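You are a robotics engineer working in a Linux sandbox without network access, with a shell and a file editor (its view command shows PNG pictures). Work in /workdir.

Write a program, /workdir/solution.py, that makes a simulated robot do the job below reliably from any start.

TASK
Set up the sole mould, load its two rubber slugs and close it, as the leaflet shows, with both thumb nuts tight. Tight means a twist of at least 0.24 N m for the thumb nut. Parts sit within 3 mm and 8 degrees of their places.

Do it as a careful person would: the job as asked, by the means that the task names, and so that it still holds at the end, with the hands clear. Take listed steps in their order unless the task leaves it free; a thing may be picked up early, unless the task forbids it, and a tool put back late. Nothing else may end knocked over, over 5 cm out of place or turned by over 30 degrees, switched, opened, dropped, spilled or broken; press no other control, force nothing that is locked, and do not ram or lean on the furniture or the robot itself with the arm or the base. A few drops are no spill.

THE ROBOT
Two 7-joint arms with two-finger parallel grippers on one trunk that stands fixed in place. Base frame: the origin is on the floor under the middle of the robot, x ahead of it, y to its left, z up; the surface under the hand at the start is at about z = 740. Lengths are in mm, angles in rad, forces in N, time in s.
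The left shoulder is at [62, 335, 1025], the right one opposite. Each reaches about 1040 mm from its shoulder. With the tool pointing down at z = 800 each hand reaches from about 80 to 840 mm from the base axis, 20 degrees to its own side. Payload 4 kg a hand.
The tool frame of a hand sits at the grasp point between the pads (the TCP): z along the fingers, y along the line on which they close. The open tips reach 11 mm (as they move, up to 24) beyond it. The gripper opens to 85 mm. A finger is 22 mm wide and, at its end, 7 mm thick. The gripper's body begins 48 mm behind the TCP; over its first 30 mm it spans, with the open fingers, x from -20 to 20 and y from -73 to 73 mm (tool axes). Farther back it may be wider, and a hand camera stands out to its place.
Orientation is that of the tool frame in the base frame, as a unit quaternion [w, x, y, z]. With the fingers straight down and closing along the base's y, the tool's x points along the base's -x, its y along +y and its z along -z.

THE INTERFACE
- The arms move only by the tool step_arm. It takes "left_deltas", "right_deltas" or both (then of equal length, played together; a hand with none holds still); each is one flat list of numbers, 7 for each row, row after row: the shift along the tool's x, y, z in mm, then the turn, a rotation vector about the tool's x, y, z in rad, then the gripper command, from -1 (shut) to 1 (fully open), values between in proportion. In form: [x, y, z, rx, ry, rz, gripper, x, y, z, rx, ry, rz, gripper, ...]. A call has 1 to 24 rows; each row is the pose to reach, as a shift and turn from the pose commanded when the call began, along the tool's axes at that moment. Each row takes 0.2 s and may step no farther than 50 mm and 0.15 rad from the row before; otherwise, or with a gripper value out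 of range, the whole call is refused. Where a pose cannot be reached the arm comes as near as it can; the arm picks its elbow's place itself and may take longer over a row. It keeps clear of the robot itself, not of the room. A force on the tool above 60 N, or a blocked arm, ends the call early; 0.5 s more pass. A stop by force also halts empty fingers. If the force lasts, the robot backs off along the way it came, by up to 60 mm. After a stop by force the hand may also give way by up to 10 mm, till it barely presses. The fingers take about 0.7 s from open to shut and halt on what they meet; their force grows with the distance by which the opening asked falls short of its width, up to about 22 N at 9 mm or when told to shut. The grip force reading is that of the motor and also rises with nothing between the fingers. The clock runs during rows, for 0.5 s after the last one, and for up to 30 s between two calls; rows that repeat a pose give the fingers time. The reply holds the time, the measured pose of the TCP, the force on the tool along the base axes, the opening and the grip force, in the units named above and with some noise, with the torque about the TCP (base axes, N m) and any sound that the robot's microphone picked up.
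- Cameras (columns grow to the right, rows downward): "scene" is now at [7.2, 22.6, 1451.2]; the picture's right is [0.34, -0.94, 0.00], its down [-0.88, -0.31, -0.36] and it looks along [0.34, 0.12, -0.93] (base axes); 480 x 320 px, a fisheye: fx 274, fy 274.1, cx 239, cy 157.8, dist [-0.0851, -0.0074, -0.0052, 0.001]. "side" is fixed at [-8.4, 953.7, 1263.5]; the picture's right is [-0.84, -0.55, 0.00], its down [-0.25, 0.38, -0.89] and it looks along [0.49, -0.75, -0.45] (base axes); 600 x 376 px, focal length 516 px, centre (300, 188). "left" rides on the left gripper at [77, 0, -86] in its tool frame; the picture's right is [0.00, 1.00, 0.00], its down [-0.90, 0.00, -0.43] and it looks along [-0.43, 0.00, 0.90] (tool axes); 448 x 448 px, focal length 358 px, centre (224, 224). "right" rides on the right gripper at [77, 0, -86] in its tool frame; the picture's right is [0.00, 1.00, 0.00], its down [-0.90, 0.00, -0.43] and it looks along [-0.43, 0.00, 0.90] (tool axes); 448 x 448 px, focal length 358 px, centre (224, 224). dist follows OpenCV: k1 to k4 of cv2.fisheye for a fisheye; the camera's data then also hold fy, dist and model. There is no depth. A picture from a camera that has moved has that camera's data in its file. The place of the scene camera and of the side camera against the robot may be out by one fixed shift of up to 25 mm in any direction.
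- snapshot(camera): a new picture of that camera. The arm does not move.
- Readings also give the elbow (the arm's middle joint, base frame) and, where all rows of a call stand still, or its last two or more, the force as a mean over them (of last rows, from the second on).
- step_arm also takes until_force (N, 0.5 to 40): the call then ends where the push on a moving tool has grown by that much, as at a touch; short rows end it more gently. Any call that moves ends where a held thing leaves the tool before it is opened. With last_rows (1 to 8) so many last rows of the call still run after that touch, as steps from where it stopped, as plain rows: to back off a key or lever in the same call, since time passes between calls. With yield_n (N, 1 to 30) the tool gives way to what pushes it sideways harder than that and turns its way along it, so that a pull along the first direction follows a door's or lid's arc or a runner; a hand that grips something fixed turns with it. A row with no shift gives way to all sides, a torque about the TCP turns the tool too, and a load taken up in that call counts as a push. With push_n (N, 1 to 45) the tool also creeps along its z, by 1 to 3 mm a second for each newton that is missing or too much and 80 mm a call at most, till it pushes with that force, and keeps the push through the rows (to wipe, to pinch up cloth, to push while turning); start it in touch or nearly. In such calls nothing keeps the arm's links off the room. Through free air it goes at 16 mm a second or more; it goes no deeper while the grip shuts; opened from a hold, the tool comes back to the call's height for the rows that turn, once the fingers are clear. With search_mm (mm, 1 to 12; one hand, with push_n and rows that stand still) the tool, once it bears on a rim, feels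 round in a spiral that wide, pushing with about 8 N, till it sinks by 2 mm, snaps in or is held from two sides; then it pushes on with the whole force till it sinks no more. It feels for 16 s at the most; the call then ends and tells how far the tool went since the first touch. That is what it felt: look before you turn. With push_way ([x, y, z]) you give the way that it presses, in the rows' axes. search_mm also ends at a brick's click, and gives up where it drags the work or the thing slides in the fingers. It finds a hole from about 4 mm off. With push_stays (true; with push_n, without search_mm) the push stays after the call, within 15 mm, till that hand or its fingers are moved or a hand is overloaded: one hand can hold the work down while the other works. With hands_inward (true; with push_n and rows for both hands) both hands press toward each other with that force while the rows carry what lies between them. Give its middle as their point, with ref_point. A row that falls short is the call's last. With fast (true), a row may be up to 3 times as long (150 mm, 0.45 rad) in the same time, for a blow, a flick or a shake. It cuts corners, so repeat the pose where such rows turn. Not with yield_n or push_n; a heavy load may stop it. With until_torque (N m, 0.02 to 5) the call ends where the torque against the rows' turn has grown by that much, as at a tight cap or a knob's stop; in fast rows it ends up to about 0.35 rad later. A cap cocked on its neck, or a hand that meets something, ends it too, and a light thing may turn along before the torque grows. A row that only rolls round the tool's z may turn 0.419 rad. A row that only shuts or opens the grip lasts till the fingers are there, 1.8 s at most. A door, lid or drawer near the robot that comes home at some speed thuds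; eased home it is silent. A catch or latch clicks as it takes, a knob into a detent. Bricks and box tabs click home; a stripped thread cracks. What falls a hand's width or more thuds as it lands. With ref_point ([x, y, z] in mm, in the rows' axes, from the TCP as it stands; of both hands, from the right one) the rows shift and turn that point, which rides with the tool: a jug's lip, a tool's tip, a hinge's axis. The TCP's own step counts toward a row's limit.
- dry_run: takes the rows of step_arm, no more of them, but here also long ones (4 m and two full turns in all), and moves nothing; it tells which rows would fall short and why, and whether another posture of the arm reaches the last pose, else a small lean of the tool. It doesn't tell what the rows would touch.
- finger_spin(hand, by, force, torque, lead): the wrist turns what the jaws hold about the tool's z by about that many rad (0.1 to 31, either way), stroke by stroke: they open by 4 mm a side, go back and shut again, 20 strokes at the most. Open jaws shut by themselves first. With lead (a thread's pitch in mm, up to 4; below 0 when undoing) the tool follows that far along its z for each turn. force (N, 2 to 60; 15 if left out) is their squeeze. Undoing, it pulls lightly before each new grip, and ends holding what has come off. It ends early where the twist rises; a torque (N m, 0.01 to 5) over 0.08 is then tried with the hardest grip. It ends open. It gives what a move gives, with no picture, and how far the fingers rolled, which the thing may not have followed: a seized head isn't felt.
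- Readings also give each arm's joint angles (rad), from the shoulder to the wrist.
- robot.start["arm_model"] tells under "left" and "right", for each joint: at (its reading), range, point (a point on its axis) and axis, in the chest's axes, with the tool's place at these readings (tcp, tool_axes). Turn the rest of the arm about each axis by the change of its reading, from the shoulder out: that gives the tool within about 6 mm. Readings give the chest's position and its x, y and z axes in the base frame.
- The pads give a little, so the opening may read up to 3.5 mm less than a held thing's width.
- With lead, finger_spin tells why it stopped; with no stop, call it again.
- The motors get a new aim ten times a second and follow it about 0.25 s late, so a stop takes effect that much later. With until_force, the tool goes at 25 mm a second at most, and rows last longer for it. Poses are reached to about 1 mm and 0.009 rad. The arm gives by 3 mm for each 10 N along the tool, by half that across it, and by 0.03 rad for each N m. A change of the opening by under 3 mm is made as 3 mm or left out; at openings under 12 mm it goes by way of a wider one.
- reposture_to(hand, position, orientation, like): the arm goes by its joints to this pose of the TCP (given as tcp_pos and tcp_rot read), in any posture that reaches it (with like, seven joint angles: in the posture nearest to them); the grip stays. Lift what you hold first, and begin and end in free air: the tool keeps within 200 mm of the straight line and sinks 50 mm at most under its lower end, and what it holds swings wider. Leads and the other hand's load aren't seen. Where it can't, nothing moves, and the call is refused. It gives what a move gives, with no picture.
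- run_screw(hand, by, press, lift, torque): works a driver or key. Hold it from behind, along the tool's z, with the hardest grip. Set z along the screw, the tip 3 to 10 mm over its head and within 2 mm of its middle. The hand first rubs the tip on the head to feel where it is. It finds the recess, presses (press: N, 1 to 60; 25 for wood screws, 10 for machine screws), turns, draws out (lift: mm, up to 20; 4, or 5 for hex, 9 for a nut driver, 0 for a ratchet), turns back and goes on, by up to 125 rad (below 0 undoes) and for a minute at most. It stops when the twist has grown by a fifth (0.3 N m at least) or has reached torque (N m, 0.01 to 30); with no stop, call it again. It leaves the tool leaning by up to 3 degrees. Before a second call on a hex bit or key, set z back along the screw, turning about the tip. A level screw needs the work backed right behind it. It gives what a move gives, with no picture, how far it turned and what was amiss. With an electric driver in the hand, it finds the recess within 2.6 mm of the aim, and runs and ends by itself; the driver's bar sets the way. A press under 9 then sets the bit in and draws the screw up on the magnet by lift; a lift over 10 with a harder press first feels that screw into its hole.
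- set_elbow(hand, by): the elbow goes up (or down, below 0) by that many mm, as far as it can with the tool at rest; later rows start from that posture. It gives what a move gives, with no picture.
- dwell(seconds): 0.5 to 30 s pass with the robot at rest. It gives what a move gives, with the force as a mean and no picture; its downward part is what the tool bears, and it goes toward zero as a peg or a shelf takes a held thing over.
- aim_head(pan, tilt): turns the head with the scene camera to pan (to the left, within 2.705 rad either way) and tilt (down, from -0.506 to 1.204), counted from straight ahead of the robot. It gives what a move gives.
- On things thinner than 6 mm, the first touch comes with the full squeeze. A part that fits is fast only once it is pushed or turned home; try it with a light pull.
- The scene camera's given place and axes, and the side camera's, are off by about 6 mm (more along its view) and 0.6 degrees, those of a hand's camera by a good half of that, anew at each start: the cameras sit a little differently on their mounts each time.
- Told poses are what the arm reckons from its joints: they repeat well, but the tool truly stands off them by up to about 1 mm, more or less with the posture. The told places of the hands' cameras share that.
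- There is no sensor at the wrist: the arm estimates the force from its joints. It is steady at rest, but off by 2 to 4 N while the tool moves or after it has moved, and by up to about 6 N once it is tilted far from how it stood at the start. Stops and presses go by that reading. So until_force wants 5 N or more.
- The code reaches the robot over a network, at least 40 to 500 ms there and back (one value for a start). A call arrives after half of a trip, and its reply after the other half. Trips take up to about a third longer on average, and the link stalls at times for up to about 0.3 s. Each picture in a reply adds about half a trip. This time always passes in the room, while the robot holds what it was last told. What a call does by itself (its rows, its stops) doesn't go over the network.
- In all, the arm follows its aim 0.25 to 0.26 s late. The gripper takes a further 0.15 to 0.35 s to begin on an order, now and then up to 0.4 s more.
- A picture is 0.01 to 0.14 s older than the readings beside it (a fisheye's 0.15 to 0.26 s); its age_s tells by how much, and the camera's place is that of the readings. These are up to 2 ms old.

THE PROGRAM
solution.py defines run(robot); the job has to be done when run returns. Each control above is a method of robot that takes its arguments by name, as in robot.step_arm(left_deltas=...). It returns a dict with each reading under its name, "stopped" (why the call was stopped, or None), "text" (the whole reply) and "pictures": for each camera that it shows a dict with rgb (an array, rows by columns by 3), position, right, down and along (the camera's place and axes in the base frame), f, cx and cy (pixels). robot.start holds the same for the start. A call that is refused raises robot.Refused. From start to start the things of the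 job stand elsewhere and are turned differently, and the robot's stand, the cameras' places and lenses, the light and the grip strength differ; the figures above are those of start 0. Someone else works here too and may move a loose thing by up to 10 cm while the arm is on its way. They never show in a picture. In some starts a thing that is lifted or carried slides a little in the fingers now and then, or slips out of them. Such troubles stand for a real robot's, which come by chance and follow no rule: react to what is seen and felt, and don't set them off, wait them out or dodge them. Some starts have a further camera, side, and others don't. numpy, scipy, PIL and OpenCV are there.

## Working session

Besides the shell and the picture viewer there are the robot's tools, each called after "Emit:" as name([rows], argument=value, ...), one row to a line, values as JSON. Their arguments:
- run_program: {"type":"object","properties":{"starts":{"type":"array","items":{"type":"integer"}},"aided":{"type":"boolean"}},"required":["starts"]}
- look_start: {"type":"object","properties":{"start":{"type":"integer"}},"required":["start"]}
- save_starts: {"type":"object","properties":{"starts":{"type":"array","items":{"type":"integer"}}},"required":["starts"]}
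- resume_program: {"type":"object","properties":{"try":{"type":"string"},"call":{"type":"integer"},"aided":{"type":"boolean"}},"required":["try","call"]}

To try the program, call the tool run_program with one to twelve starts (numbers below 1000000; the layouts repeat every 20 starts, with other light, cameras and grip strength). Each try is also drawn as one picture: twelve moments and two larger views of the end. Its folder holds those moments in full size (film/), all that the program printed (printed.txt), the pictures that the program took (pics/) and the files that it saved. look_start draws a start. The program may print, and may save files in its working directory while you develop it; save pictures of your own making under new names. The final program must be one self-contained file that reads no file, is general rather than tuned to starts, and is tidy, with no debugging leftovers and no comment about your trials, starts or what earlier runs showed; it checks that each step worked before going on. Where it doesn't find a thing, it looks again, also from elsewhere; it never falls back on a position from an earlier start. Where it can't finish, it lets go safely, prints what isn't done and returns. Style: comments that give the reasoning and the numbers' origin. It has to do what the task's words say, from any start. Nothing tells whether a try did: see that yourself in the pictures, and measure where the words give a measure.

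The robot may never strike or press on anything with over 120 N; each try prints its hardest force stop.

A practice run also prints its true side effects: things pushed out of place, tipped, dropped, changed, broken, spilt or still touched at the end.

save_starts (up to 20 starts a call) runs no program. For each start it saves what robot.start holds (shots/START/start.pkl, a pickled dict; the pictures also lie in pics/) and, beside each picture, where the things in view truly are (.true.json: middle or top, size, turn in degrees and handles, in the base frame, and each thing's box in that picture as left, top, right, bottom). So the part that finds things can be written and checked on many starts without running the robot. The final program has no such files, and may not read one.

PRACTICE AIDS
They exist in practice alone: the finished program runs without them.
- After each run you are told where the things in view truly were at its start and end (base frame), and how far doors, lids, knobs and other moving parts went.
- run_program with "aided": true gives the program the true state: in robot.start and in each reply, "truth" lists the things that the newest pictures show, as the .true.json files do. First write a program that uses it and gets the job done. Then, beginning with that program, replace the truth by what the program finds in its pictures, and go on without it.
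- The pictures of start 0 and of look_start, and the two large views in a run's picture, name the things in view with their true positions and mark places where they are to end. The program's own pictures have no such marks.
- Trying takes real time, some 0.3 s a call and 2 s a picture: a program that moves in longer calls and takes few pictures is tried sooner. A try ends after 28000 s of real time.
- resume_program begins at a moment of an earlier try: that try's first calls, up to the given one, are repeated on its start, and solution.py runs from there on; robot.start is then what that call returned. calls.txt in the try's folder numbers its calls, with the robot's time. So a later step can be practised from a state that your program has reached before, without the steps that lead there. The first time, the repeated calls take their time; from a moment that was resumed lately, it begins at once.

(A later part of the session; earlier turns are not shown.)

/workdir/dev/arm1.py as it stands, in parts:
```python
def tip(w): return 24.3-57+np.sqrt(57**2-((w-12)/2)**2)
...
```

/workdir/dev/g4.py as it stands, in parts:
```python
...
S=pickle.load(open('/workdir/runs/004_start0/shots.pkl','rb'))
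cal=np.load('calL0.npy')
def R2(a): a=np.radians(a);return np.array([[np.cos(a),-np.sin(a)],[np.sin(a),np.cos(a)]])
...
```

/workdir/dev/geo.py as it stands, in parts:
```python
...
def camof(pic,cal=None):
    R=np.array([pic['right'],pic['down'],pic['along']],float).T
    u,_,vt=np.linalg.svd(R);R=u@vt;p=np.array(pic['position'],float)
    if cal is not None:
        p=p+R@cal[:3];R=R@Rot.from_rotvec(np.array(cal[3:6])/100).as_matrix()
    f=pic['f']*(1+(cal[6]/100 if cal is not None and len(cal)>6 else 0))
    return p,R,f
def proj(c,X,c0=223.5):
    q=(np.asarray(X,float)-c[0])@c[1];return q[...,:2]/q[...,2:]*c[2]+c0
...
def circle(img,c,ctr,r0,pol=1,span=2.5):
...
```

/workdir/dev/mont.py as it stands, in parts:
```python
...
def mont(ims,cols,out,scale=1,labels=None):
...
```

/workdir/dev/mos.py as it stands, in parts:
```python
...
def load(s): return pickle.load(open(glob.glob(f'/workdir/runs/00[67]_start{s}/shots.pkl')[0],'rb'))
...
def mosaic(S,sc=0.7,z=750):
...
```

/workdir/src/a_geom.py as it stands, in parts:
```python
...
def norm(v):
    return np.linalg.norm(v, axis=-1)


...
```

```bash
cd /workdir && cat src/a_geom.py dev/arm1.py dev/e5.py dev/geo.py dev/mont.py dev/mos.py lay.py
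```

```text
import itertools

import cv2
import numpy as np
from scipy import ndimage
from scipy.spatial.transform import Rotation

# ----------------------------------------------------------------------------
# Poses are 4 x 4 matrices. Lengths are in mm and angles in degrees.
# ----------------------------------------------------------------------------
UP = np.array([0.0, 0.0, 1.0])


def pose(p=(0, 0, 0), R=None):
    T = np.eye(4)
    T[:3, 3] = p
    if R is not None:
        T[:3, :3] = R
    return T


def shift(x=0.0, y=0.0, z=0.0):
    return pose((x, y, z))


def spin(vector):
    """Rotation matrix (or matrices) of a rotation vector given in degrees."""
    return Rotation.from_rotvec(np.radians(vector)).as_matrix()


def turn(x=0.0, y=0.0, z=0.0):
    return pose(R=spin([x, y, z]))


def rotvec(R):
    return np.degrees(Rotation.from_matrix(R).as_rotvec())


def inv(T):
    return pose(-T[:3, :3].T @ T[:3, 3], T[:3, :3].T)


def apply(T, points):
    return np.asarray(points, float) @ T[:3, :3].T + T[:3, 3]


def norm(v):
    return np.linalg.norm(v, axis=-1)


def unit(v):
    return v / np.maximum(norm(v), 1e-9)[..., None]


def wrap(angle):
    return (angle + 180) % 360 - 180


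def heading(v):
    return np.degrees(np.arctan2(v[1], v[0]))


def angle_between(a, b):
    return np.degrees(np.arctan2(norm(np.cross(a, b)), np.dot(a, b)))


def swing(a, b):
    """Rotation vector of the shortest turn that takes direction a to b."""
    return unit(np.cross(a, b)) * angle_between(a, b)


def lean(T):
    """Angle between a part's own z and the vertical."""
    return angle_between(T[:3, 2], UP)


def gap(A, B):
    """Distance and angle between two poses."""
    return norm(A[:3, 3] - B[:3, 3]), norm(rotvec(A[:3, :3].T @ B[:3, :3]))


def blend(A, B, s):
    R = A[:3, :3] @ spin(rotvec(A[:3, :3].T @ B[:3, :3]) * s)
    return pose(A[:3, 3] + (B[:3, 3] - A[:3, 3]) * s, R)


def raised(T, dz):
    return shift(z=dz) @ T


# Fingers down, camera on the robot's side of the hand.
DOWN = turn(y=180)


class Trouble(Exception):
    """A step did not work out; the caller looks again and tries anew."""
def tip(w): return 24.3-57+np.sqrt(57**2-((w-12)/2)**2)
class Arm:
    def __init__(s,robot,side):
        s.robot=robot;s.side=side;s.read(robot.start);s.aim=s.T.copy();s.opening=85 if s.width>80 else (s.width if s.squeeze<5 else 0)
        s.shoulder=np.array([62,335 if side=='left' else -335,1025.])
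    def read(s,o):
        s.o=o;g=lambda k:np.array(o[s.side+'_'+k],float)
        s.T=pose(g('tcp_pos'),Rotation.from_quat(np.roll(g('tcp_rot'),-1)).as_matrix());s.width=float(g('gripper_width'));s.squeeze=float(g('gripper_force'))
        s.force=g('contact_force');s.q=g('joint angles');s.elbow=g('elbow');s.torque=g('wrist_torque')
    def roll(s,T):
        z=T[:3,2];v=T[:3,3]-309.4*z-s.shoulder;d=min(norm(v),734.);e=unit(v);a=(421**2-314.4**2+d*d)/(2*d)
        E=a*e+np.sqrt(421**2-a*a)*unit(UP-e*e[2]);f=unit(v-E);u=unit(f-z*(f@z))
        return np.degrees(np.arctan2(np.cross(u,T[:3,0])@-z,u@T[:3,0])),E+s.shoulder
    def send(s,poses,**kw):
        for i in range(0,len(poses),20):
            rows=[];ch=poses[i:i+20]
            for P in ch:
                D=inv(s.aim)@P;rows+=[*D[:3,3],*np.radians(rotvec(D[:3,:3])),s.opening/42.5-1]
            o=s.robot.step_arm(**{s.side+'_deltas':[float(x) for x in rows]},**kw);s.read(o)
            short=[v for k,v in o.items() if 'reach' in k]
            if short: print('SHORT',short)
            if o['stopped'] or short or kw.get('push_n') or kw.get('yield_n'): s.aim=s.T.copy();return o
            s.aim=ch[-1].copy()
        return o
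    def line(s,T,step=45,hold=0,**kw):
        d,a=gap(s.aim,T);n=int(max(1,np.ceil(max(d/step,a/8))))
        return s.send([blend(s.aim,T,i/n) for i in range(1,n+1)]+[T]*hold,**kw)
    def across(s,T):
        def split(T):
            t=swing(-UP,T[:3,2]);return t,heading(spin(-t)@T[:3,0])
        A=s.aim;(ta,ya),(tb,yb)=split(A),split(T)
        ra=np.degrees(s.q[6])*(-1 if s.side=='left' else 1)
        want=heading(T[:3,3]-s.shoulder)-heading(A[:3,3]-s.shoulder)+s.roll(T)[0]-ra
        dy=want+wrap(yb-ya-want)
        n=int(np.ceil(max(1,gap(A,T)[0]/40,(abs(dy)+norm(tb-ta))/8)))
        return s.send([pose(A[:3,3]+(T[:3,3]-A[:3,3])*u,spin(ta+(tb-ta)*u)@spin([0,0,ya+dy*u+180])@DOWN[:3,:3]) for u in np.arange(1,n+1)/n])
    def travel(s,T,z=890):
        if s.aim[2,3]<z-1:s.line(raised(s.aim,z-s.aim[2,3]))
        s.across(raised(T,max(0,z-T[2,3])))
        if norm(s.roll(s.T)[1]-s.elbow)>60:
            e=s.elbow;o=s.robot.set_elbow(hand=s.side,by=200);s.read(o);print('elbow',e,s.elbow,s.roll(s.T)[1].round(),gap(s.T,s.aim),o['time_s'])
        s.line(T,hold=1)
        for k in range(2):
            if gap(s.T,T)[0]>0.9 or gap(s.T,T)[1]>0.6: s.aim=s.T.copy();s.line(T,hold=1)
    def grip(s,w): s.opening=w;return s.send([s.aim])
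    def snap(s): return s.robot.snapshot(camera=s.side)['pictures'][s.side]
    def st(s,tag): print(tag,s.o['time_s'],s.T[:3,3],'F',s.force,'M',s.torque,'w',s.width,s.squeeze,(s.o['stopped'] or '')[:70],[(k,v) for k,v in s.o.items() if 'sound' in k or 'heard' in k])
import pickle
BASE=pose((491.05,219.6,763))@turn(z=-90)
def run(robot):
    np.set_printoptions(suppress=True,linewidth=200,precision=1)
    L=Arm(robot,'left');R=Arm(robot,'right');shots=[]
    def snap(tag,A=L): shots.append((tag,A.side,A.snap(),A.T.copy(),A.width));pickle.dump(shots,open('shots.pkl','wb'))
    def truth(n):
        t=robot.snapshot(camera='side').get('truth') or []
        print('   truth',[(x['centre'],x['yaw'],x['tilt']) for x in t if n in x['name'] and abs(x['centre'][0]-491)<60 and abs(x['centre'][1]-220)<125])
    # pictures of the right hand from the left one
    R.travel(pose((420,-60,950))@turn(z=-90)@DOWN)
    for yaw in (-90,-180):
        R.travel(pose((420,-60,950))@turn(z=yaw)@DOWN)
        L.travel(pose((420,230,990))@turn(z=-90)@turn(y=-55)@DOWN);snap('hand');shots.append(('righthand',R.T.copy()))
    R.travel(pose((300,-550,1000))@turn(z=-90)@DOWN)
    def move(name,P,Q,gx,gy,gyaw,w,tipz,op,clear=12):
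        # P,Q: poses of the part (origin at its foot) at pick and place
        G=shift(gx,gy,tipz+tip(w))@turn(z=gyaw)@DOWN
        L.grip(w+op);L.travel(raised(P@G,45));snap(name+' above');L.line(P@G,step=15,hold=1);L.grip(0);L.st(name+' grip')
        L.line(raised(P@G,30),step=15);snap(name+' lifted');L.st(' lifted')
        L.travel(raised(Q@G,clear),900);snap(name+' hover');L.st(' hover');print('   err',L.T[:3,3]-raised(Q@G,clear)[:3,3])
        L.line(raised(Q@G,-3),step=2.5,until_force=8);L.st(' down');print('   left',L.T[:3,3]-(Q@G)[:3,3])
        L.grip(w+8);L.line(raised(L.aim,60));snap(name+' done');truth(name)
    move('size',pose((383,-36,749))@turn(z=167),BASE,0,0,90,23,2,14)
    move('heel',pose((447,-30,749))@turn(z=-90),BASE,-42,0,0,46.5,2,14)
    move('toe',pose((448,-108,749))@turn(z=-90),BASE,38,0,0,59,2,14)
    for p,h in (((315,152,740),(-66,0)),((520,-102,749),(-22,0)),((503,-166,749),(21,0)),((442,-261,740),(65,5))):
        move('core',pose(p)@turn(z=-90),BASE@shift(*h),0,0,0,10,14,16,16)
    for p,h in (((325,196,740),(-44,0,10)),((356,138,740),(43,2.5,10))):
        move('slug',pose(p)@turn(z=-90),BASE@shift(*h),0,0,0,27,3,12,20)
    for p,h in (((575,26,749),(-74,40)),((575,-38,749),(-74,-40)),((575,-102,749),(74,40)),((575,-166,749),(74,-40))):
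        move('guide',pose(p)@turn(z=-90),BASE@shift(*h,-18),0,0,0,10,40,16,24)
import pickle,cv2,numpy as np,sys
from scipy.spatial.transform import Rotation as Rot
from scipy.optimize import least_squares
from scipy import ndimage as ndi
from mont import mont
def camof(pic,cal=None):
    R=np.array([pic['right'],pic['down'],pic['along']],float).T
    u,_,vt=np.linalg.svd(R);R=u@vt;p=np.array(pic['position'],float)
    if cal is not None:
        p=p+R@cal[:3];R=R@Rot.from_rotvec(np.array(cal[3:6])/100).as_matrix()
    f=pic['f']*(1+(cal[6]/100 if cal is not None and len(cal)>6 else 0))
    return p,R,f
def proj(c,X,c0=223.5):
    q=(np.asarray(X,float)-c[0])@c[1];return q[...,:2]/q[...,2:]*c[2]+c0
def back(c,uv,z,c0=223.5):
    uv=np.asarray(uv,float);d=np.concatenate([(uv-c0)/c[2],np.ones(uv.shape[:-1]+(1,))],-1)@c[1].T
    return c[0]+d*((z-c[0][2])/d[...,2:])
def ortho(img,c,ctr,w,h,s,yaw=-90):
    # image x along direction yaw, image up = +90 deg from it
    a=np.radians(yaw);ex=np.array([np.cos(a),np.sin(a),0]);ey=np.array([-np.sin(a),np.cos(a),0])
    xs=np.arange(-w*s,w*s+1)/s;ys=-np.arange(-h*s,h*s+1)/s
    X=np.array(ctr,float)+xs[None,:,None]*ex+ys[:,None,None]*ey
    uv=proj(c,X).astype(np.float32)
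    return cv2.remap(img,uv[...,0],uv[...,1],cv2.INTER_CUBIC)
def grid(im,w,h,s,st=10):
    im=im.copy()
    for x in range(-int(w//st)*st,int(w)+1,st):
        cv2.line(im,(int((x+w)*s),0),(int((x+w)*s),6),(255,255,0),1);cv2.putText(im,str(x),(int((x+w)*s)-8,18),0,0.35,(255,255,0),1)
        for y in range(-int(h//st)*st,int(h)+1,st): cv2.circle(im,(int((x+w)*s),int((h-y)*s)),1,(255,0,255),-1)
    for y in range(-int(h//st)*st,int(h)+1,st): cv2.putText(im,str(y),(2,int((h-y)*s)+3),0,0.35,(255,255,0),1)
    return im
def circle(img,c,ctr,r0,pol=1,span=2.5):
    # returns subpixel edge px for circle near ctr; pol=+1 brighter outside
    g=cv2.GaussianBlur(img.astype(np.float32).mean(2),(0,0),0.6)
    ctr=np.array(ctr,float)
    for it,sp in enumerate((span,span,1.2,0.8)):
        a=np.linspace(0,2*np.pi,40,endpoint=False);d=np.c_[np.cos(a),np.sin(a),0*a];rs=r0+np.arange(-sp,sp+.01,.05)
        uv=proj(c,ctr+d[:,None]*rs[None,:,None]);v=ndi.map_coordinates(g,[uv[...,1],uv[...,0]],order=3,mode='nearest')
        gr=np.gradient(v,axis=1)*pol;k=gr.argmax(1);P=ctr+d*rs[k][:,None]
        o=least_squares(lambda x:np.hypot(P[:,0]-x[0],P[:,1]-x[1])-x[2],[ctr[0],ctr[1],r0],loss='cauchy',f_scale=.2)
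        ctr[:2]=o.x[:2]
        if it>0:r0=o.x[2]
    return ctr,r0,np.median(np.abs(o.fun))
import pickle,cv2,numpy as np,sys
def mont(ims,cols,out,scale=1,labels=None):
    ims=[cv2.resize(np.ascontiguousarray(i),None,fx=scale,fy=scale,interpolation=cv2.INTER_CUBIC if scale>=1 else cv2.INTER_AREA) for i in ims]
    if labels:
        for i,l in zip(ims,labels): cv2.putText(i,str(l),(3,14),0,0.5,(255,255,0),1)
    H=max(i.shape[0] for i in ims);W=max(i.shape[1] for i in ims)
    ims=[cv2.copyMakeBorder(i,0,H-i.shape[0],0,W-i.shape[1],0) for i in ims]
    while len(ims)%cols: ims.append(np.zeros_like(ims[0]))
    cv2.imwrite(out,np.vstack([np.hstack(ims[i:i+cols]) for i in range(0,len(ims),cols)])[...,::-1])
from geo import *
import glob
def load(s): return pickle.load(open(glob.glob(f'/workdir/runs/00[67]_start{s}/shots.pkl')[0],'rb'))
FM=np.ones((448,448),np.uint8)
cv2.fillPoly(FM,[np.array([[0,330],[55,275],[108,272],[110,330],[70,448],[0,448]]),np.array([[448,330],[393,275],[340,272],[338,330],[378,448],[448,448]])],0)
def mosaic(S,sc=0.7,z=750):
    xs=np.arange(860,170,-1/sc);ys=np.arange(780,-480,-1/sc)
    X=np.stack(list(np.meshgrid(xs,ys,indexing='ij'))+[np.full((len(xs),len(ys)),z)],-1)
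    out=np.zeros(X.shape[:2]+(3,),np.uint8);best=np.full(X.shape[:2],1e9)
    for s in S:
        c=camof(s[1]);uv=proj(c,X).astype(np.float32)
        im=cv2.remap(s[1]['rgb'],uv[...,0],uv[...,1],cv2.INTER_LINEAR);m=cv2.remap(FM,uv[...,0],uv[...,1],cv2.INTER_NEAREST)>0
        d=np.linalg.norm(X[...,:2]-c[0][:2],axis=-1);k=m&(d<best)&(((X-c[0])@c[1][:,2])>0);out[k]=im[k];best[k]=d[k]
    return out
if __name__=='__main__':
    L=list(map(int,sys.argv[1:]))
    mont([mosaic(load(s)) for s in L],2,'/workdir/pics/a.png',1,L)
import json,glob,pickle,sys
ab={'core pin':'C','guide pin':'G','heel tread plate':'heel','toe tread plate':'toe','size insert':'size','rubber slug':'S','red cavity half':'red','silver cavity half':'sil','mould lid':'lid'}
for s in map(int,sys.argv[1:]):
    T={}
    for f in glob.glob(f'shots/{s}/pics/*.true.json'):
        for t in json.load(open(f))['things']:
            T[(t['name'],tuple(t['centre']))]=t
    st=pickle.load(open(f'shots/{s}/start.pkl','rb'))
    out=[];g=0
    for k in sorted(T):
        t=T[k]; n=ab.get(t['name'],t['name']); c=[int(x) for x in t['centre']]
        if n=='G':
            g+=1
            if g>1: continue
        out.append(f"{n}({c[0]},{c[1]},{c[2]}"+('' if n in 'CGS' else f" y{int(t['yaw'])}")+(f" t{t['tilt']}" if t['tilt'] else '')+')')
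    print(s,'side' in st['pictures'],g,' '.join(out))
```

```bash
cd /workdir/dev && cat > v1.py <<'E'
from geo import *
S=pickle.load(open('../runs/008_start0/shots.pkl','rb'))
print([s[0] for s in S])
ims=[s[2]['rgb'] for s in S if s[0]=='hand']
mont(ims,2,'../pics/a.png',1.5)
E
python3 v1.py; python3 mos.py 0 3; cp ../pics/a.png ../pics/b.png; python3 v1.py >/dev/null
```

```text
['hand', 'righthand', 'hand', 'righthand', 'size above', 'size lifted', 'size hover', 'size done', 'heel above', 'heel lifted', 'heel hover', 'heel done', 'toe above', 'toe lifted', 'toe hover', 'toe done', 'core above', 'core lifted', 'core hover', 'core done', 'core above', 'core lifted', 'core hover', 'core done', 'core above', 'core lifted', 'core hover', 'core done', 'core above', 'core lifted', 'core hover', 'core done', 'slug above', 'slug lifted', 'slug hover', 'slug done', 'slug above', 'slug lifted', 'slug hover', 'slug done', 'guide above', 'guide lifted', 'guide hover', 'guide done', 'guide above', 'guide lifted', 'guide hover', 'guide done', 'guide above', 'guide lifted', 'guide hover', 'guide done', 'guide above', 'guide lifted', 'guide hover', 'guide done']
```

View /workdir/pics/a.png

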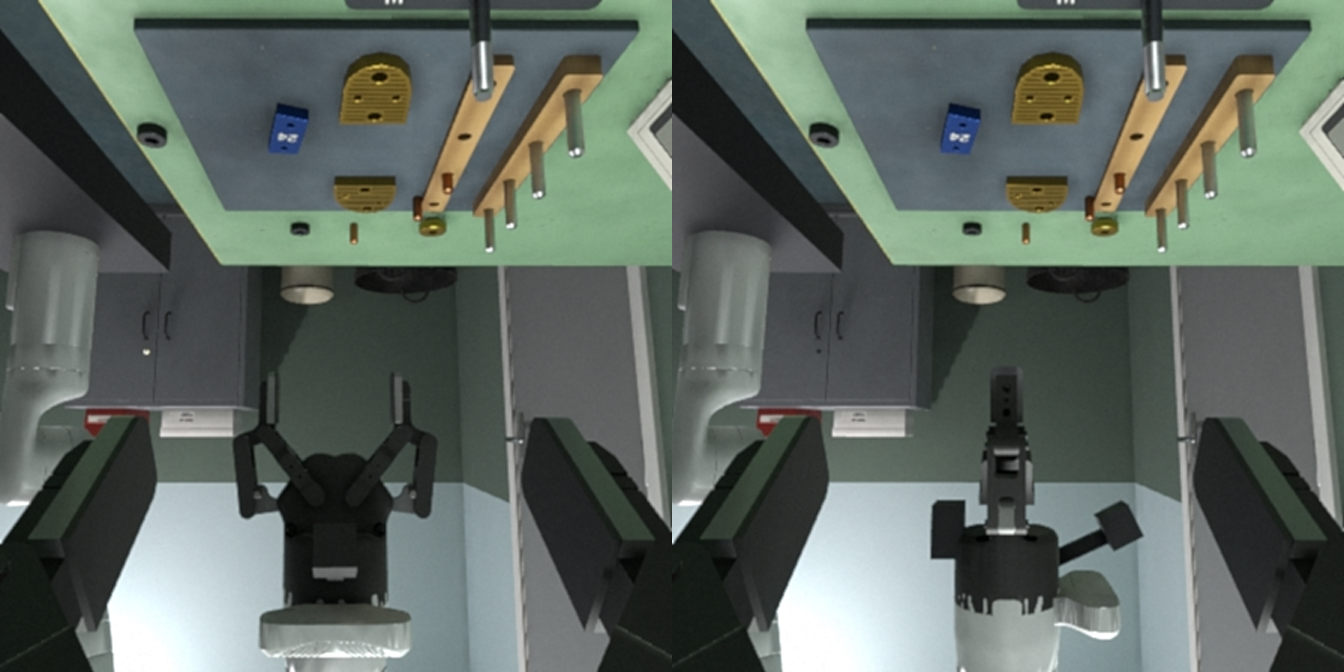

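View /workdir/pics/b.png

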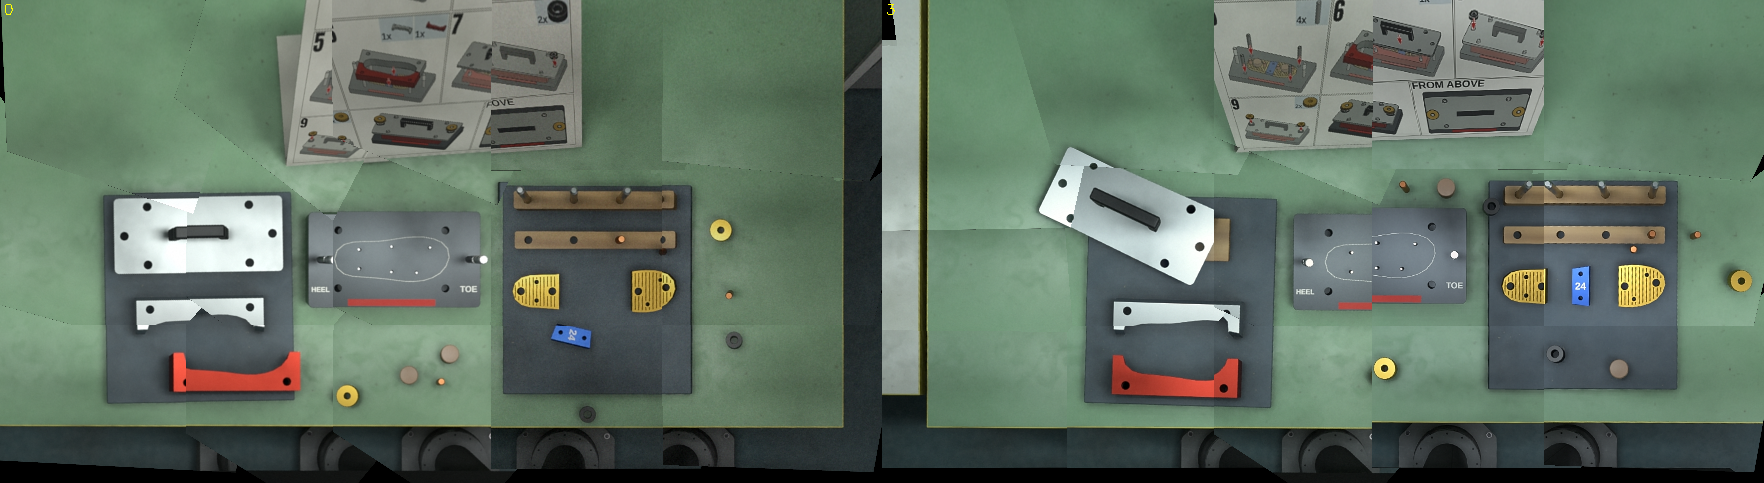

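```bash
cd /workdir/dev && cat > v2.py <<'E'
from geo import *
S=pickle.load(open('../runs/008_start0/shots.pkl','rb'))
out=[]
for i,ax in ((0,1),(2,0)):
    pic=S[i][2];T=S[i+1][1];c=camof(pic)
    s=3
    a=np.arange(-110*s,110*s+1)/s;z=np.arange(-190*s,30*s+1)/s
    P=np.zeros((len(z),len(a),3));P[...,ax]=a[None];P[...,2]=z[:,None]
    X=P@T[:3,:3].T+T[:3,3];uv=proj(c,X).astype(np.float32)
    im=cv2.remap(pic['rgb'],uv[...,0],uv[...,1],cv2.INTER_CUBIC)
    im=(255*(im/255.)**0.6).astype(np.uint8)
    for x in range(-100,101,20):
        cv2.putText(im,str(x),((x+110)*s-8,12),0,0.35,(255,255,0),1)
        for zz in range(-180,30,20): cv2.circle(im,((x+110)*s,(zz+190)*s),1,(255,0,255),-1)
    for zz in range(-180,30,20): cv2.putText(im,str(zz),(0,(zz+190)*s),0,0.35,(255,255,0),1)
    out.append(im);print((c[0]-T[:3,3])@T[:3,:3])
mont(out,2,'../pics/a.png')
E
python3 v2.py; python3 - <<'E'
import sys;sys.path.insert(0,'/workdir/dev')
from mos import *
mont([mosaic(load(s)) for s in (1,2,5,6,7,8)],2,'/workdir/pics/b.png',1,(1,2,5,6,7,8))
E
```

```text
[404.01947803   4.17493136 -25.84165864]
[   3.76368102 -403.83967096  -25.39832401]
```

View /workdir/pics/a.png

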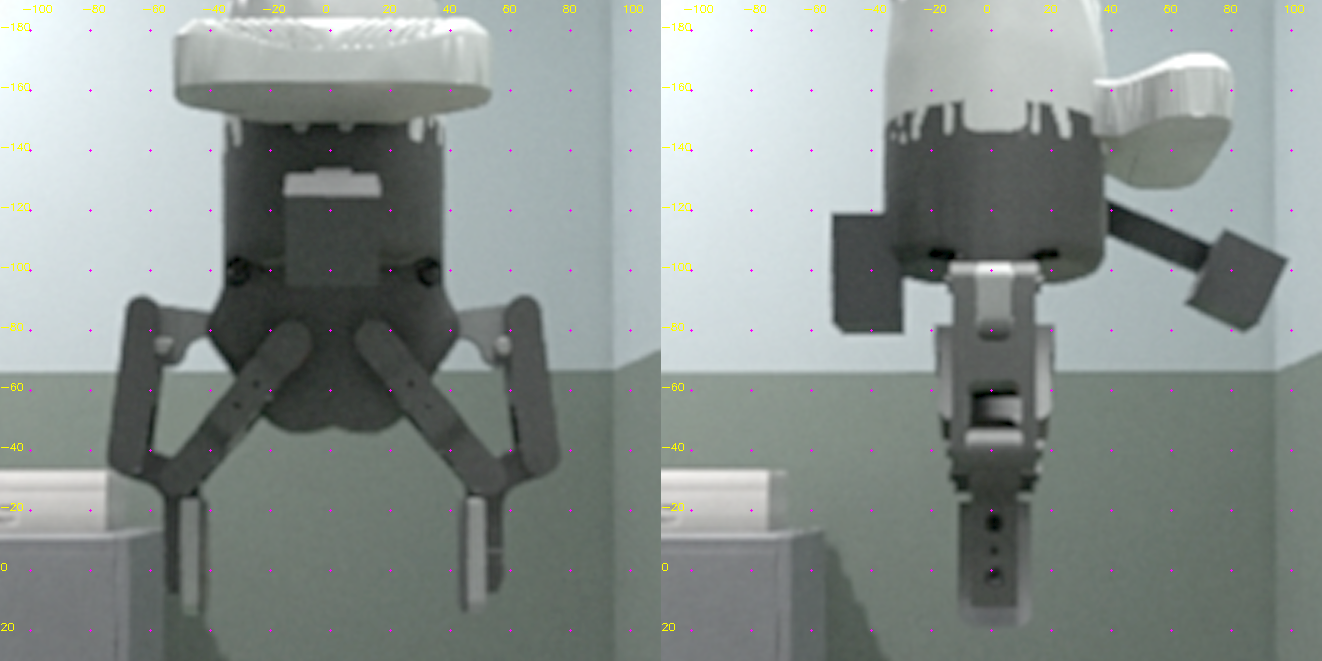

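View /workdir/pics/b.png

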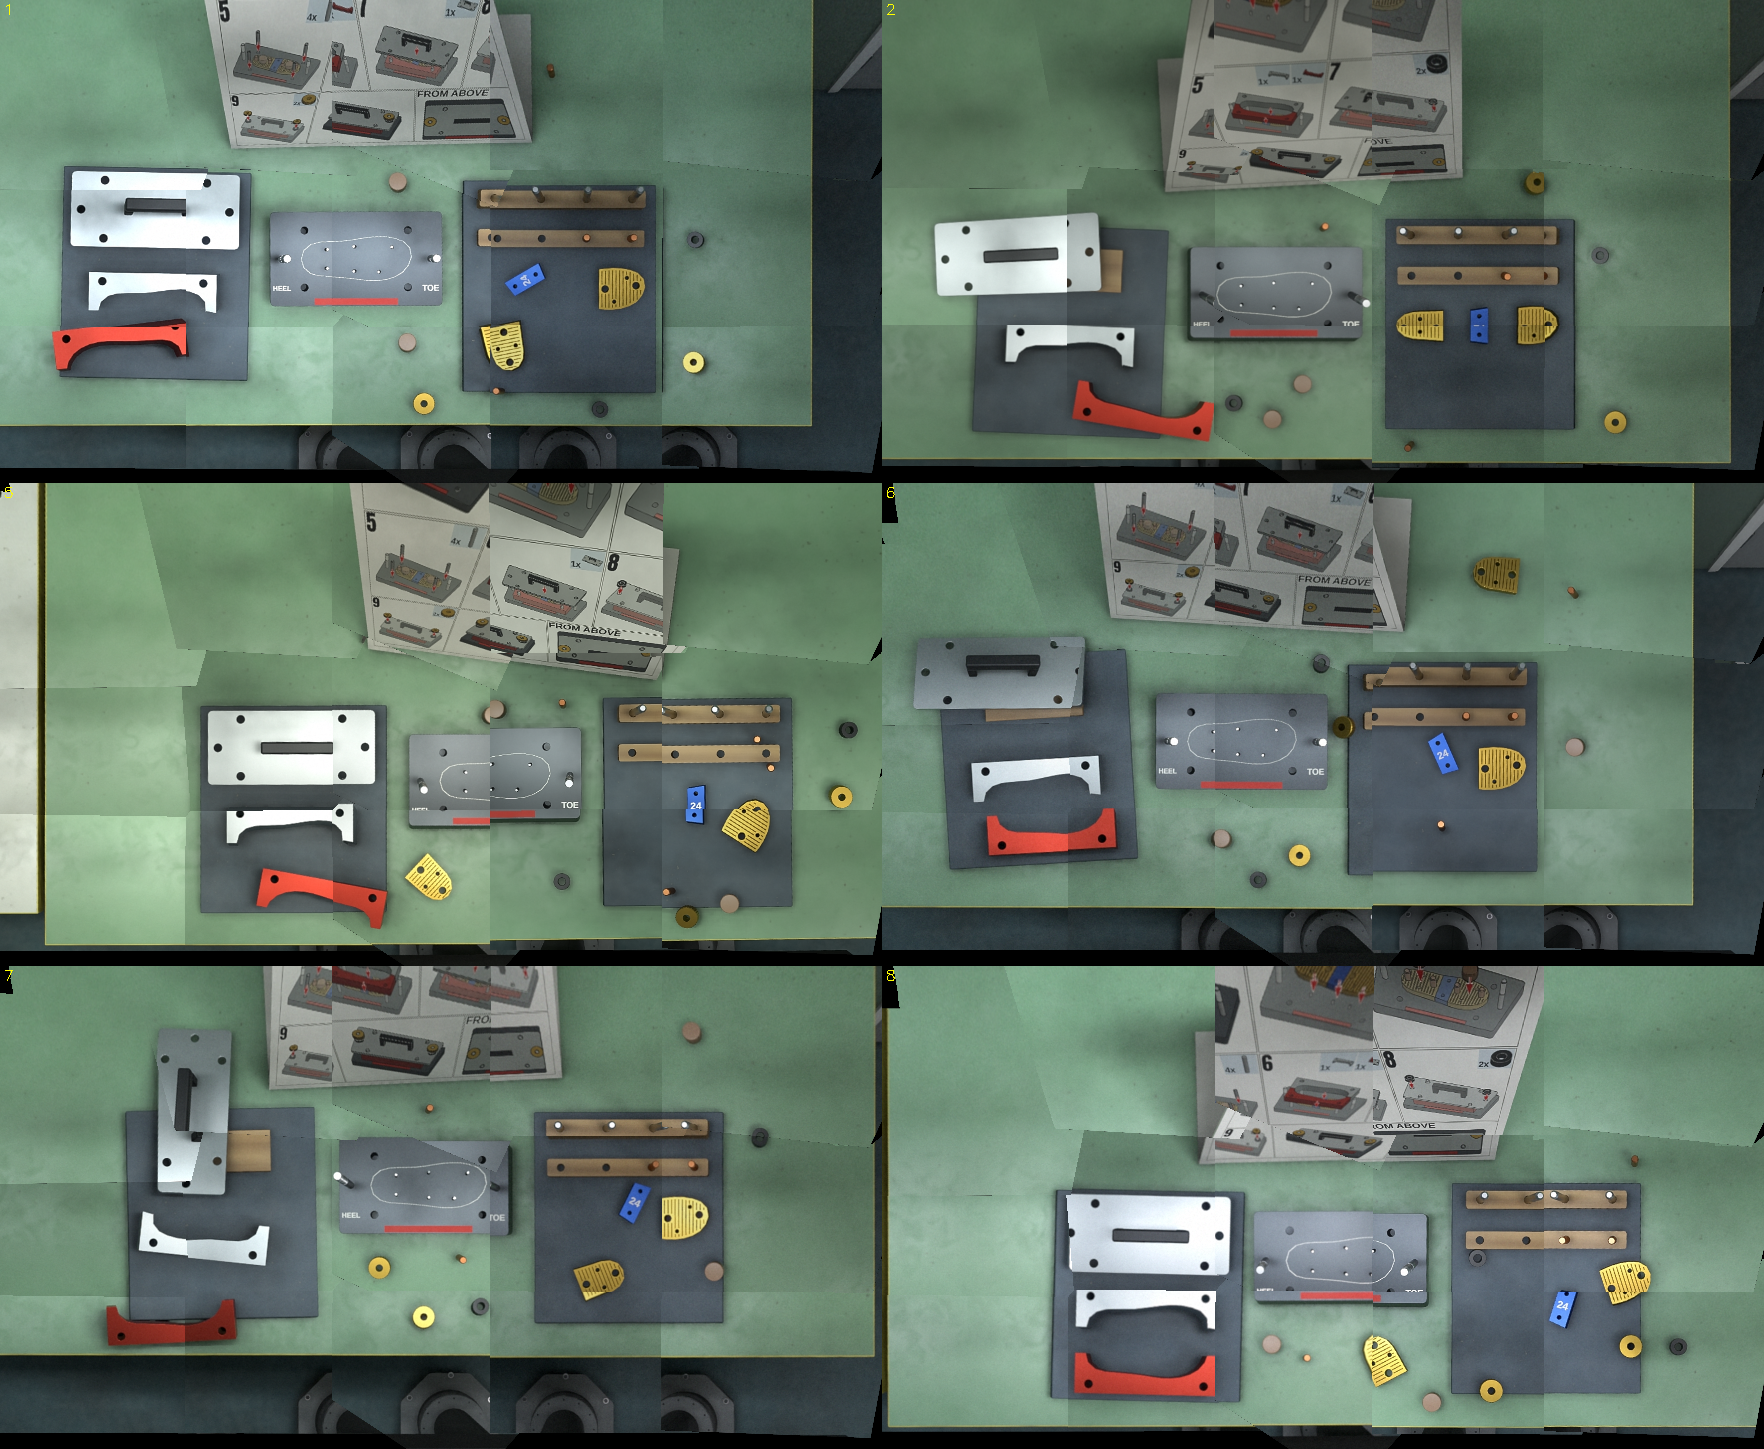

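```bash
cd /workdir
cd dev && cat > v3.py <<'E'
from geo import *
S=pickle.load(open('../runs/004_start0/shots.pkl','rb'))
for i,s in enumerate(S): print(i,s[0],s[1],np.round(s[2]['position']),np.round(s[2]['along'],2))
mont([s[2]['rgb'] for s in S],8,'../pics/a.png',0.5,list(range(len(S))))
E
python3 v3.py; python3 ../lay.py 0 || (cd ..; python3 lay.py 0)
```

```text
0 base left [380. 193. 978.] [ 0.43  0.   -0.9 ]
1 base left [408. 237. 950.] [ 0.3 -0.3 -0.9]
2 base left [451. 265. 978.] [ 0.   -0.43 -0.9 ]
3 base left [496. 237. 950.] [-0.31 -0.3  -0.9 ]
4 base left [522. 194. 978.] [-0.43  0.   -0.9 ]
5 base left [495. 238. 949.] [-0.3  -0.31 -0.9 ]
6 base left [452. 266. 978.] [ 0.   -0.43 -0.9 ]
7 base left [409. 237. 950.] [ 0.3 -0.3 -0.9]
8 base left [325. 194. 940.] [ 0.71  0.   -0.7 ]
9 base left [285. 195. 901.] [ 0.83 -0.   -0.55]
10 base left [400. 114. 911.] [ 0.43  0.   -0.9 ]
11 base left [304. 114. 874.] [ 0.82  0.   -0.57]
12 base left [400. 273. 911.] [ 0.43  0.   -0.9 ]
13 base left [310. 273. 879.] [ 0.81  0.   -0.59]
14 red left [282. 447. 989.] [ 0.43 -0.   -0.9 ]
15 red left [290. 512. 980.] [ 0.22 -0.37 -0.9 ]
16 red left [183. 484. 940.] [ 0.65 -0.24 -0.72]
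17 sil left [369. 494. 990.] [ 0.43 -0.   -0.9 ]
18 sil left [376. 560. 981.] [ 0.22 -0.37 -0.9 ]
19 sil left [218. 497. 914.] [ 0.82 -0.01 -0.57]
20 lid left [482. 496. 985.] [ 0.43 -0.   -0.9 ]
21 lid left [489. 562. 976.] [ 0.22 -0.37 -0.9 ]
22 lid left [330. 497. 908.] [ 0.82 -0.   -0.57]
23 heel right [408.  15. 904.] [ 0.43 -0.   -0.9 ]
24 heel right [439. -35. 900.] [ 0.07  0.43 -0.9 ]
25 heel right [310. -65. 844.] [ 0.69  0.4  -0.6 ]
26 size right [344. -37. 904.] [ 0.43  0.   -0.9 ]
27 size right [375. -86. 899.] [ 0.07  0.43 -0.9 ]
28 size right [ 245. -116.  844.] [ 0.69  0.4  -0.6 ]
29 toe right [ 409. -152.  904.] [ 0.43 -0.   -0.9 ]
30 toe right [ 440. -204.  900.] [ 0.07  0.43 -0.9 ]
31 toe right [ 311. -232.  844.] [ 0.69  0.4  -0.6 ]
32 nut right [ 482. -235.  895.] [ 0.43 -0.   -0.9 ]
33 nut right [ 502. -285.  891.] [ 0.15  0.4  -0.9 ]
34 nut right [ 382. -314.  835.] [ 0.7   0.4  -0.59]
35 spacer right [ 332. -274.  889.] [ 0.43 -0.01 -0.9 ]
36 spacer right [ 363. -325.  886.] [ 0.08  0.42 -0.9 ]
37 spacer right [ 269. -354.  914.] [ 0.53  0.47 -0.7 ]
38 core right [ 403. -261.  896.] [ 0.43  0.   -0.9 ]
39 core right [ 434. -312.  892.] [ 0.07  0.42 -0.9 ]
40 core right [ 305. -340.  885.] [ 0.69  0.4  -0.6 ]
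41 slug right [319. 138. 895.] [ 0.42 -0.   -0.91]
42 slug right [348.  88. 891.] [ 0.07  0.42 -0.9 ]
43 slug right [220.  58. 836.] [ 0.69  0.4  -0.6 ]
44 rack right [ 492. -130.  948.] [ 0.42 -0.   -0.91]
45 rack right [ 520. -193.  943.] [ 0.13  0.41 -0.9 ]
46 rack right [ 372. -227.  869.] [ 0.7  0.4 -0.6]
0 True 4 C(315,152,752) C(442,-261,752) C(503,-166,761) C(520,-102,761) G(575,-166,778) heel(447,15,754 y-90) lid(525,498,778 y-89) red(328,447,762 y-90) S(325,196,747) S(356,138,747) sil(412,496,762 y-89) size(383,-36,754 y167) toe(448,-153,754 y-90)Traceback (most recent call last):
  File "/workdir/dev/../lay.py", line 8, in <module>
    st=pickle.load(open(f'shots/{s}/start.pkl','rb'))
                   ~~~~^^^^^^^^^^^^^^^^^^^^^^^^^^^^^
FileNotFoundError: [Errno 2] No such file or directory: 'shots/0/start.pkl'
```

View /workdir/pics/a.png

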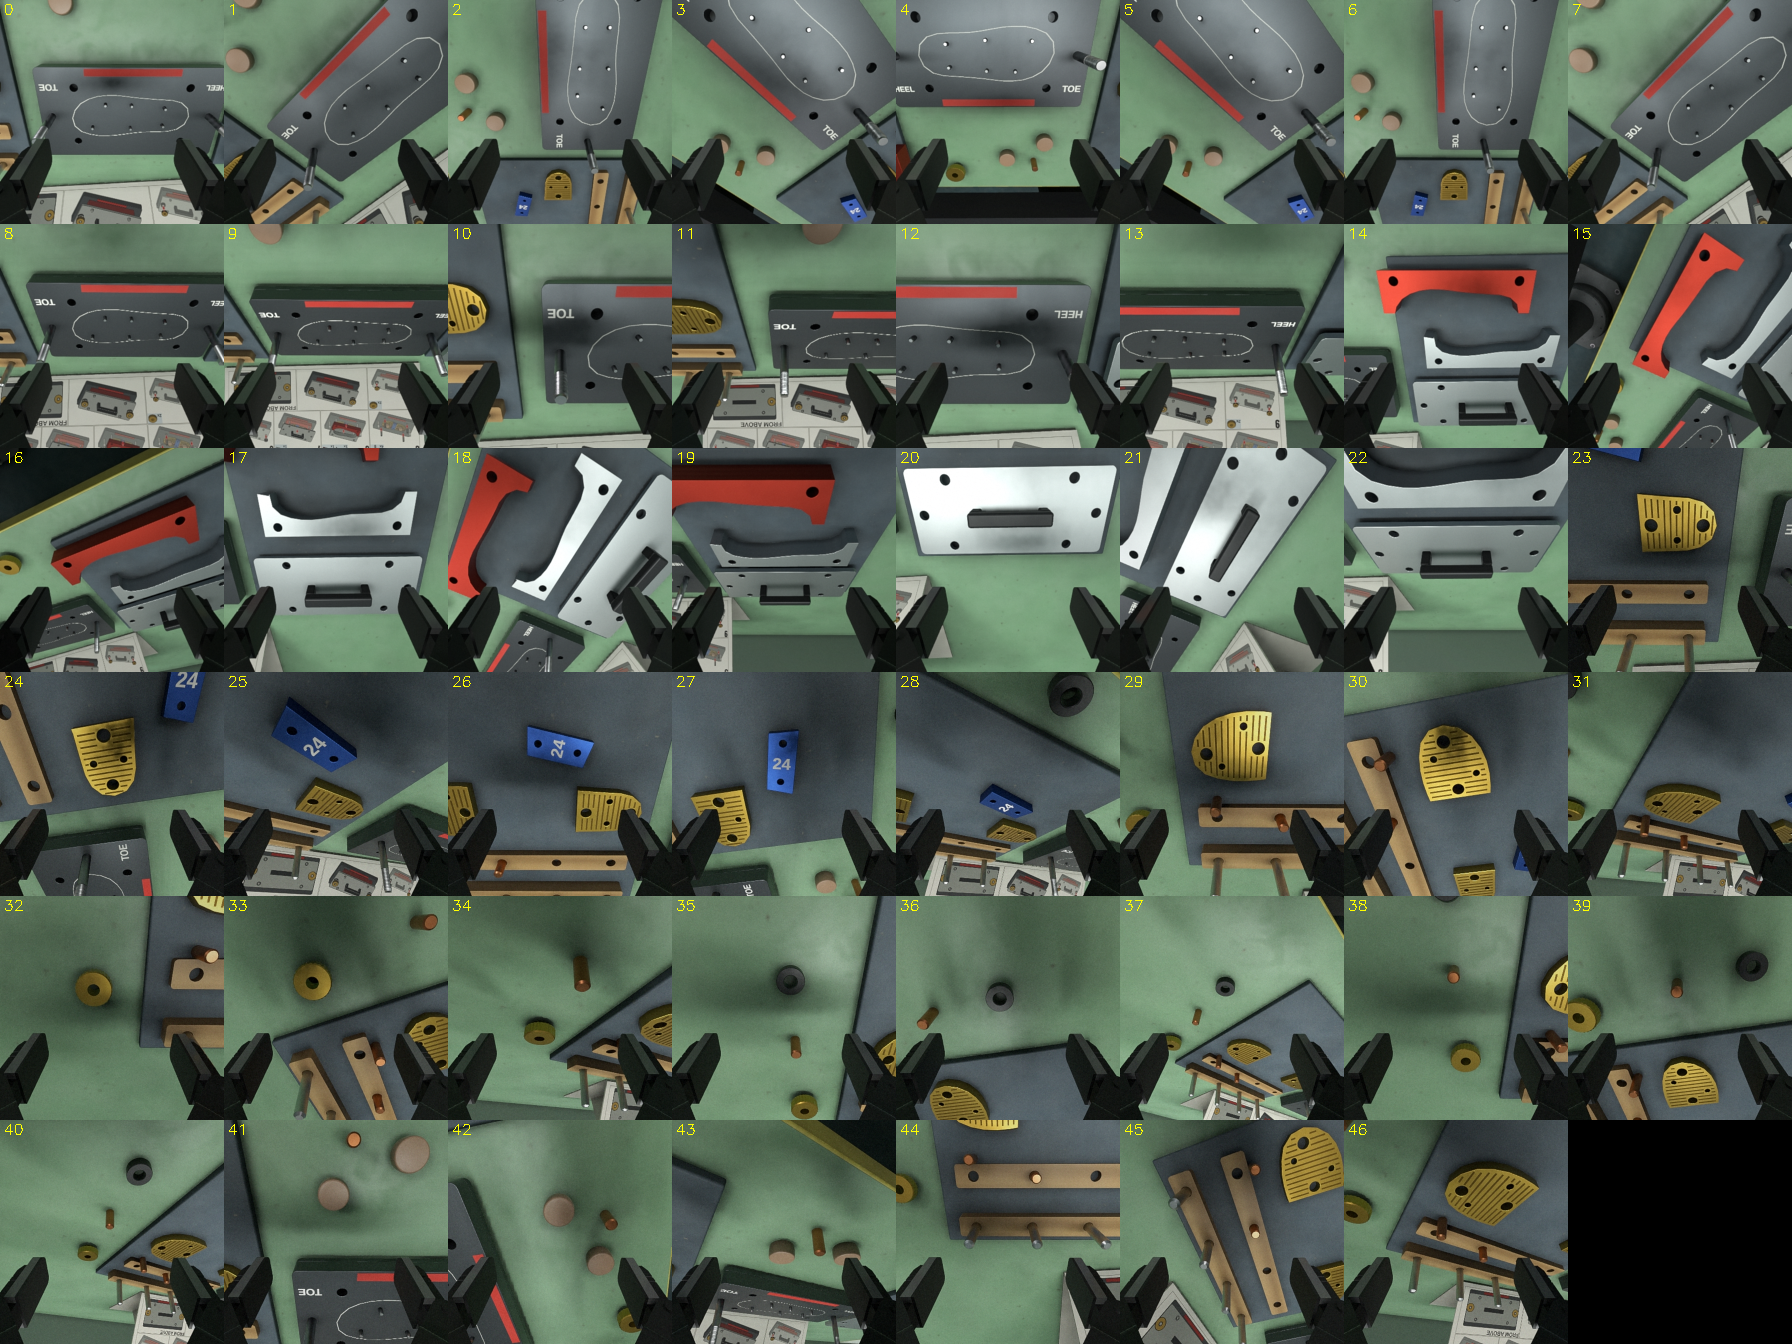

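```bash
cd /workdir/dev && cat > v4.py <<'E'
from geo import *
S=pickle.load(open('../runs/004_start0/shots.pkl','rb'))
calL=np.load('calL0.npy');print(calL)
def cam(i): return camof(S[i][2],calL if S[i][1]=='left' else None)
def tri(obs):
    A=np.zeros((3,3));b=np.zeros(3)
    for i,uv in obs:
        c=cam(i);d=c[1]@np.r_[(np.array(uv)-223.5)/c[2],1];d/=np.linalg.norm(d);M=np.eye(3)-np.outer(d,d);A+=M;b+=M@c[0]
    return np.linalg.solve(A,b)
def side(i,ctr,w,z0,z1,s=8,g=0.7,ex=None):
    c=cam(i);d=np.array([ctr[0],ctr[1],0])-c[0];d[2]=0;d/=np.linalg.norm(d);e=np.array([d[1],-d[0],0]) if ex is None else np.array(ex,float)
    a=np.arange(-w*s,w*s+1)/s;z=np.arange(z1*s,z0*s-1,-1)/s
    X=np.array([ctr[0],ctr[1],0])+a[None,:,None]*e+z[:,None,None]*np.array([0,0,1.])
    uv=proj(c,X).astype(np.float32);im=cv2.remap(S[i][2]['rgb'],uv[...,0],uv[...,1],cv2.INTER_CUBIC)
    im=(255*(im/255.)**g).astype(np.uint8)
    for zz in range(int(z0//5*5),z1,5):
        cv2.putText(im,str(zz),(0,int((z1-zz)*s)+3),0,0.35,(255,255,0),1)
        for x in range(-int(w//5)*5,w,5): cv2.circle(im,(int((x+w)*s),int((z1-zz)*s)),1,(255,0,255),-1)
    return im
if __name__=='__main__':
    ims=[side(11,(491.05,113.6),20,760,840),side(13,(491.05,325.6),20,760,840),side(10,(491.05,113.6),20,760,840),side(22,(525,498),60,750,815,ex=(0,-1,0))]
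    o=np.hstack([cv2.copyMakeBorder(i,0,641-i.shape[0],0,0,0) for i in ims]);cv2.imwrite('../pics/a.png',o[...,::-1])
    from scipy import ndimage
    def blob(i,uv,r=45): return S[i][2]['rgb'][max(0,uv[1]-r):uv[1]+r,max(0,uv[0]-r):uv[0]+r]
    ims=[blob(32,(187,187)),blob(33,(177,172)),blob(34,(184,272)),blob(35,(236,168)),blob(36,(206,200)),blob(37,(210,180)),blob(39,(368,140)),blob(40,(278,102))]
    mont([(255*(i/255.)**.6).astype(np.uint8) for i in ims],4,'../pics/b.png',4)
E
python3 v4.py
```

```text
[-1.15255990e+00  1.22414567e+00 -1.68634849e+00 -2.98530667e-01
  2.73033248e-01 -2.07464514e-01  3.37587804e-05]
```

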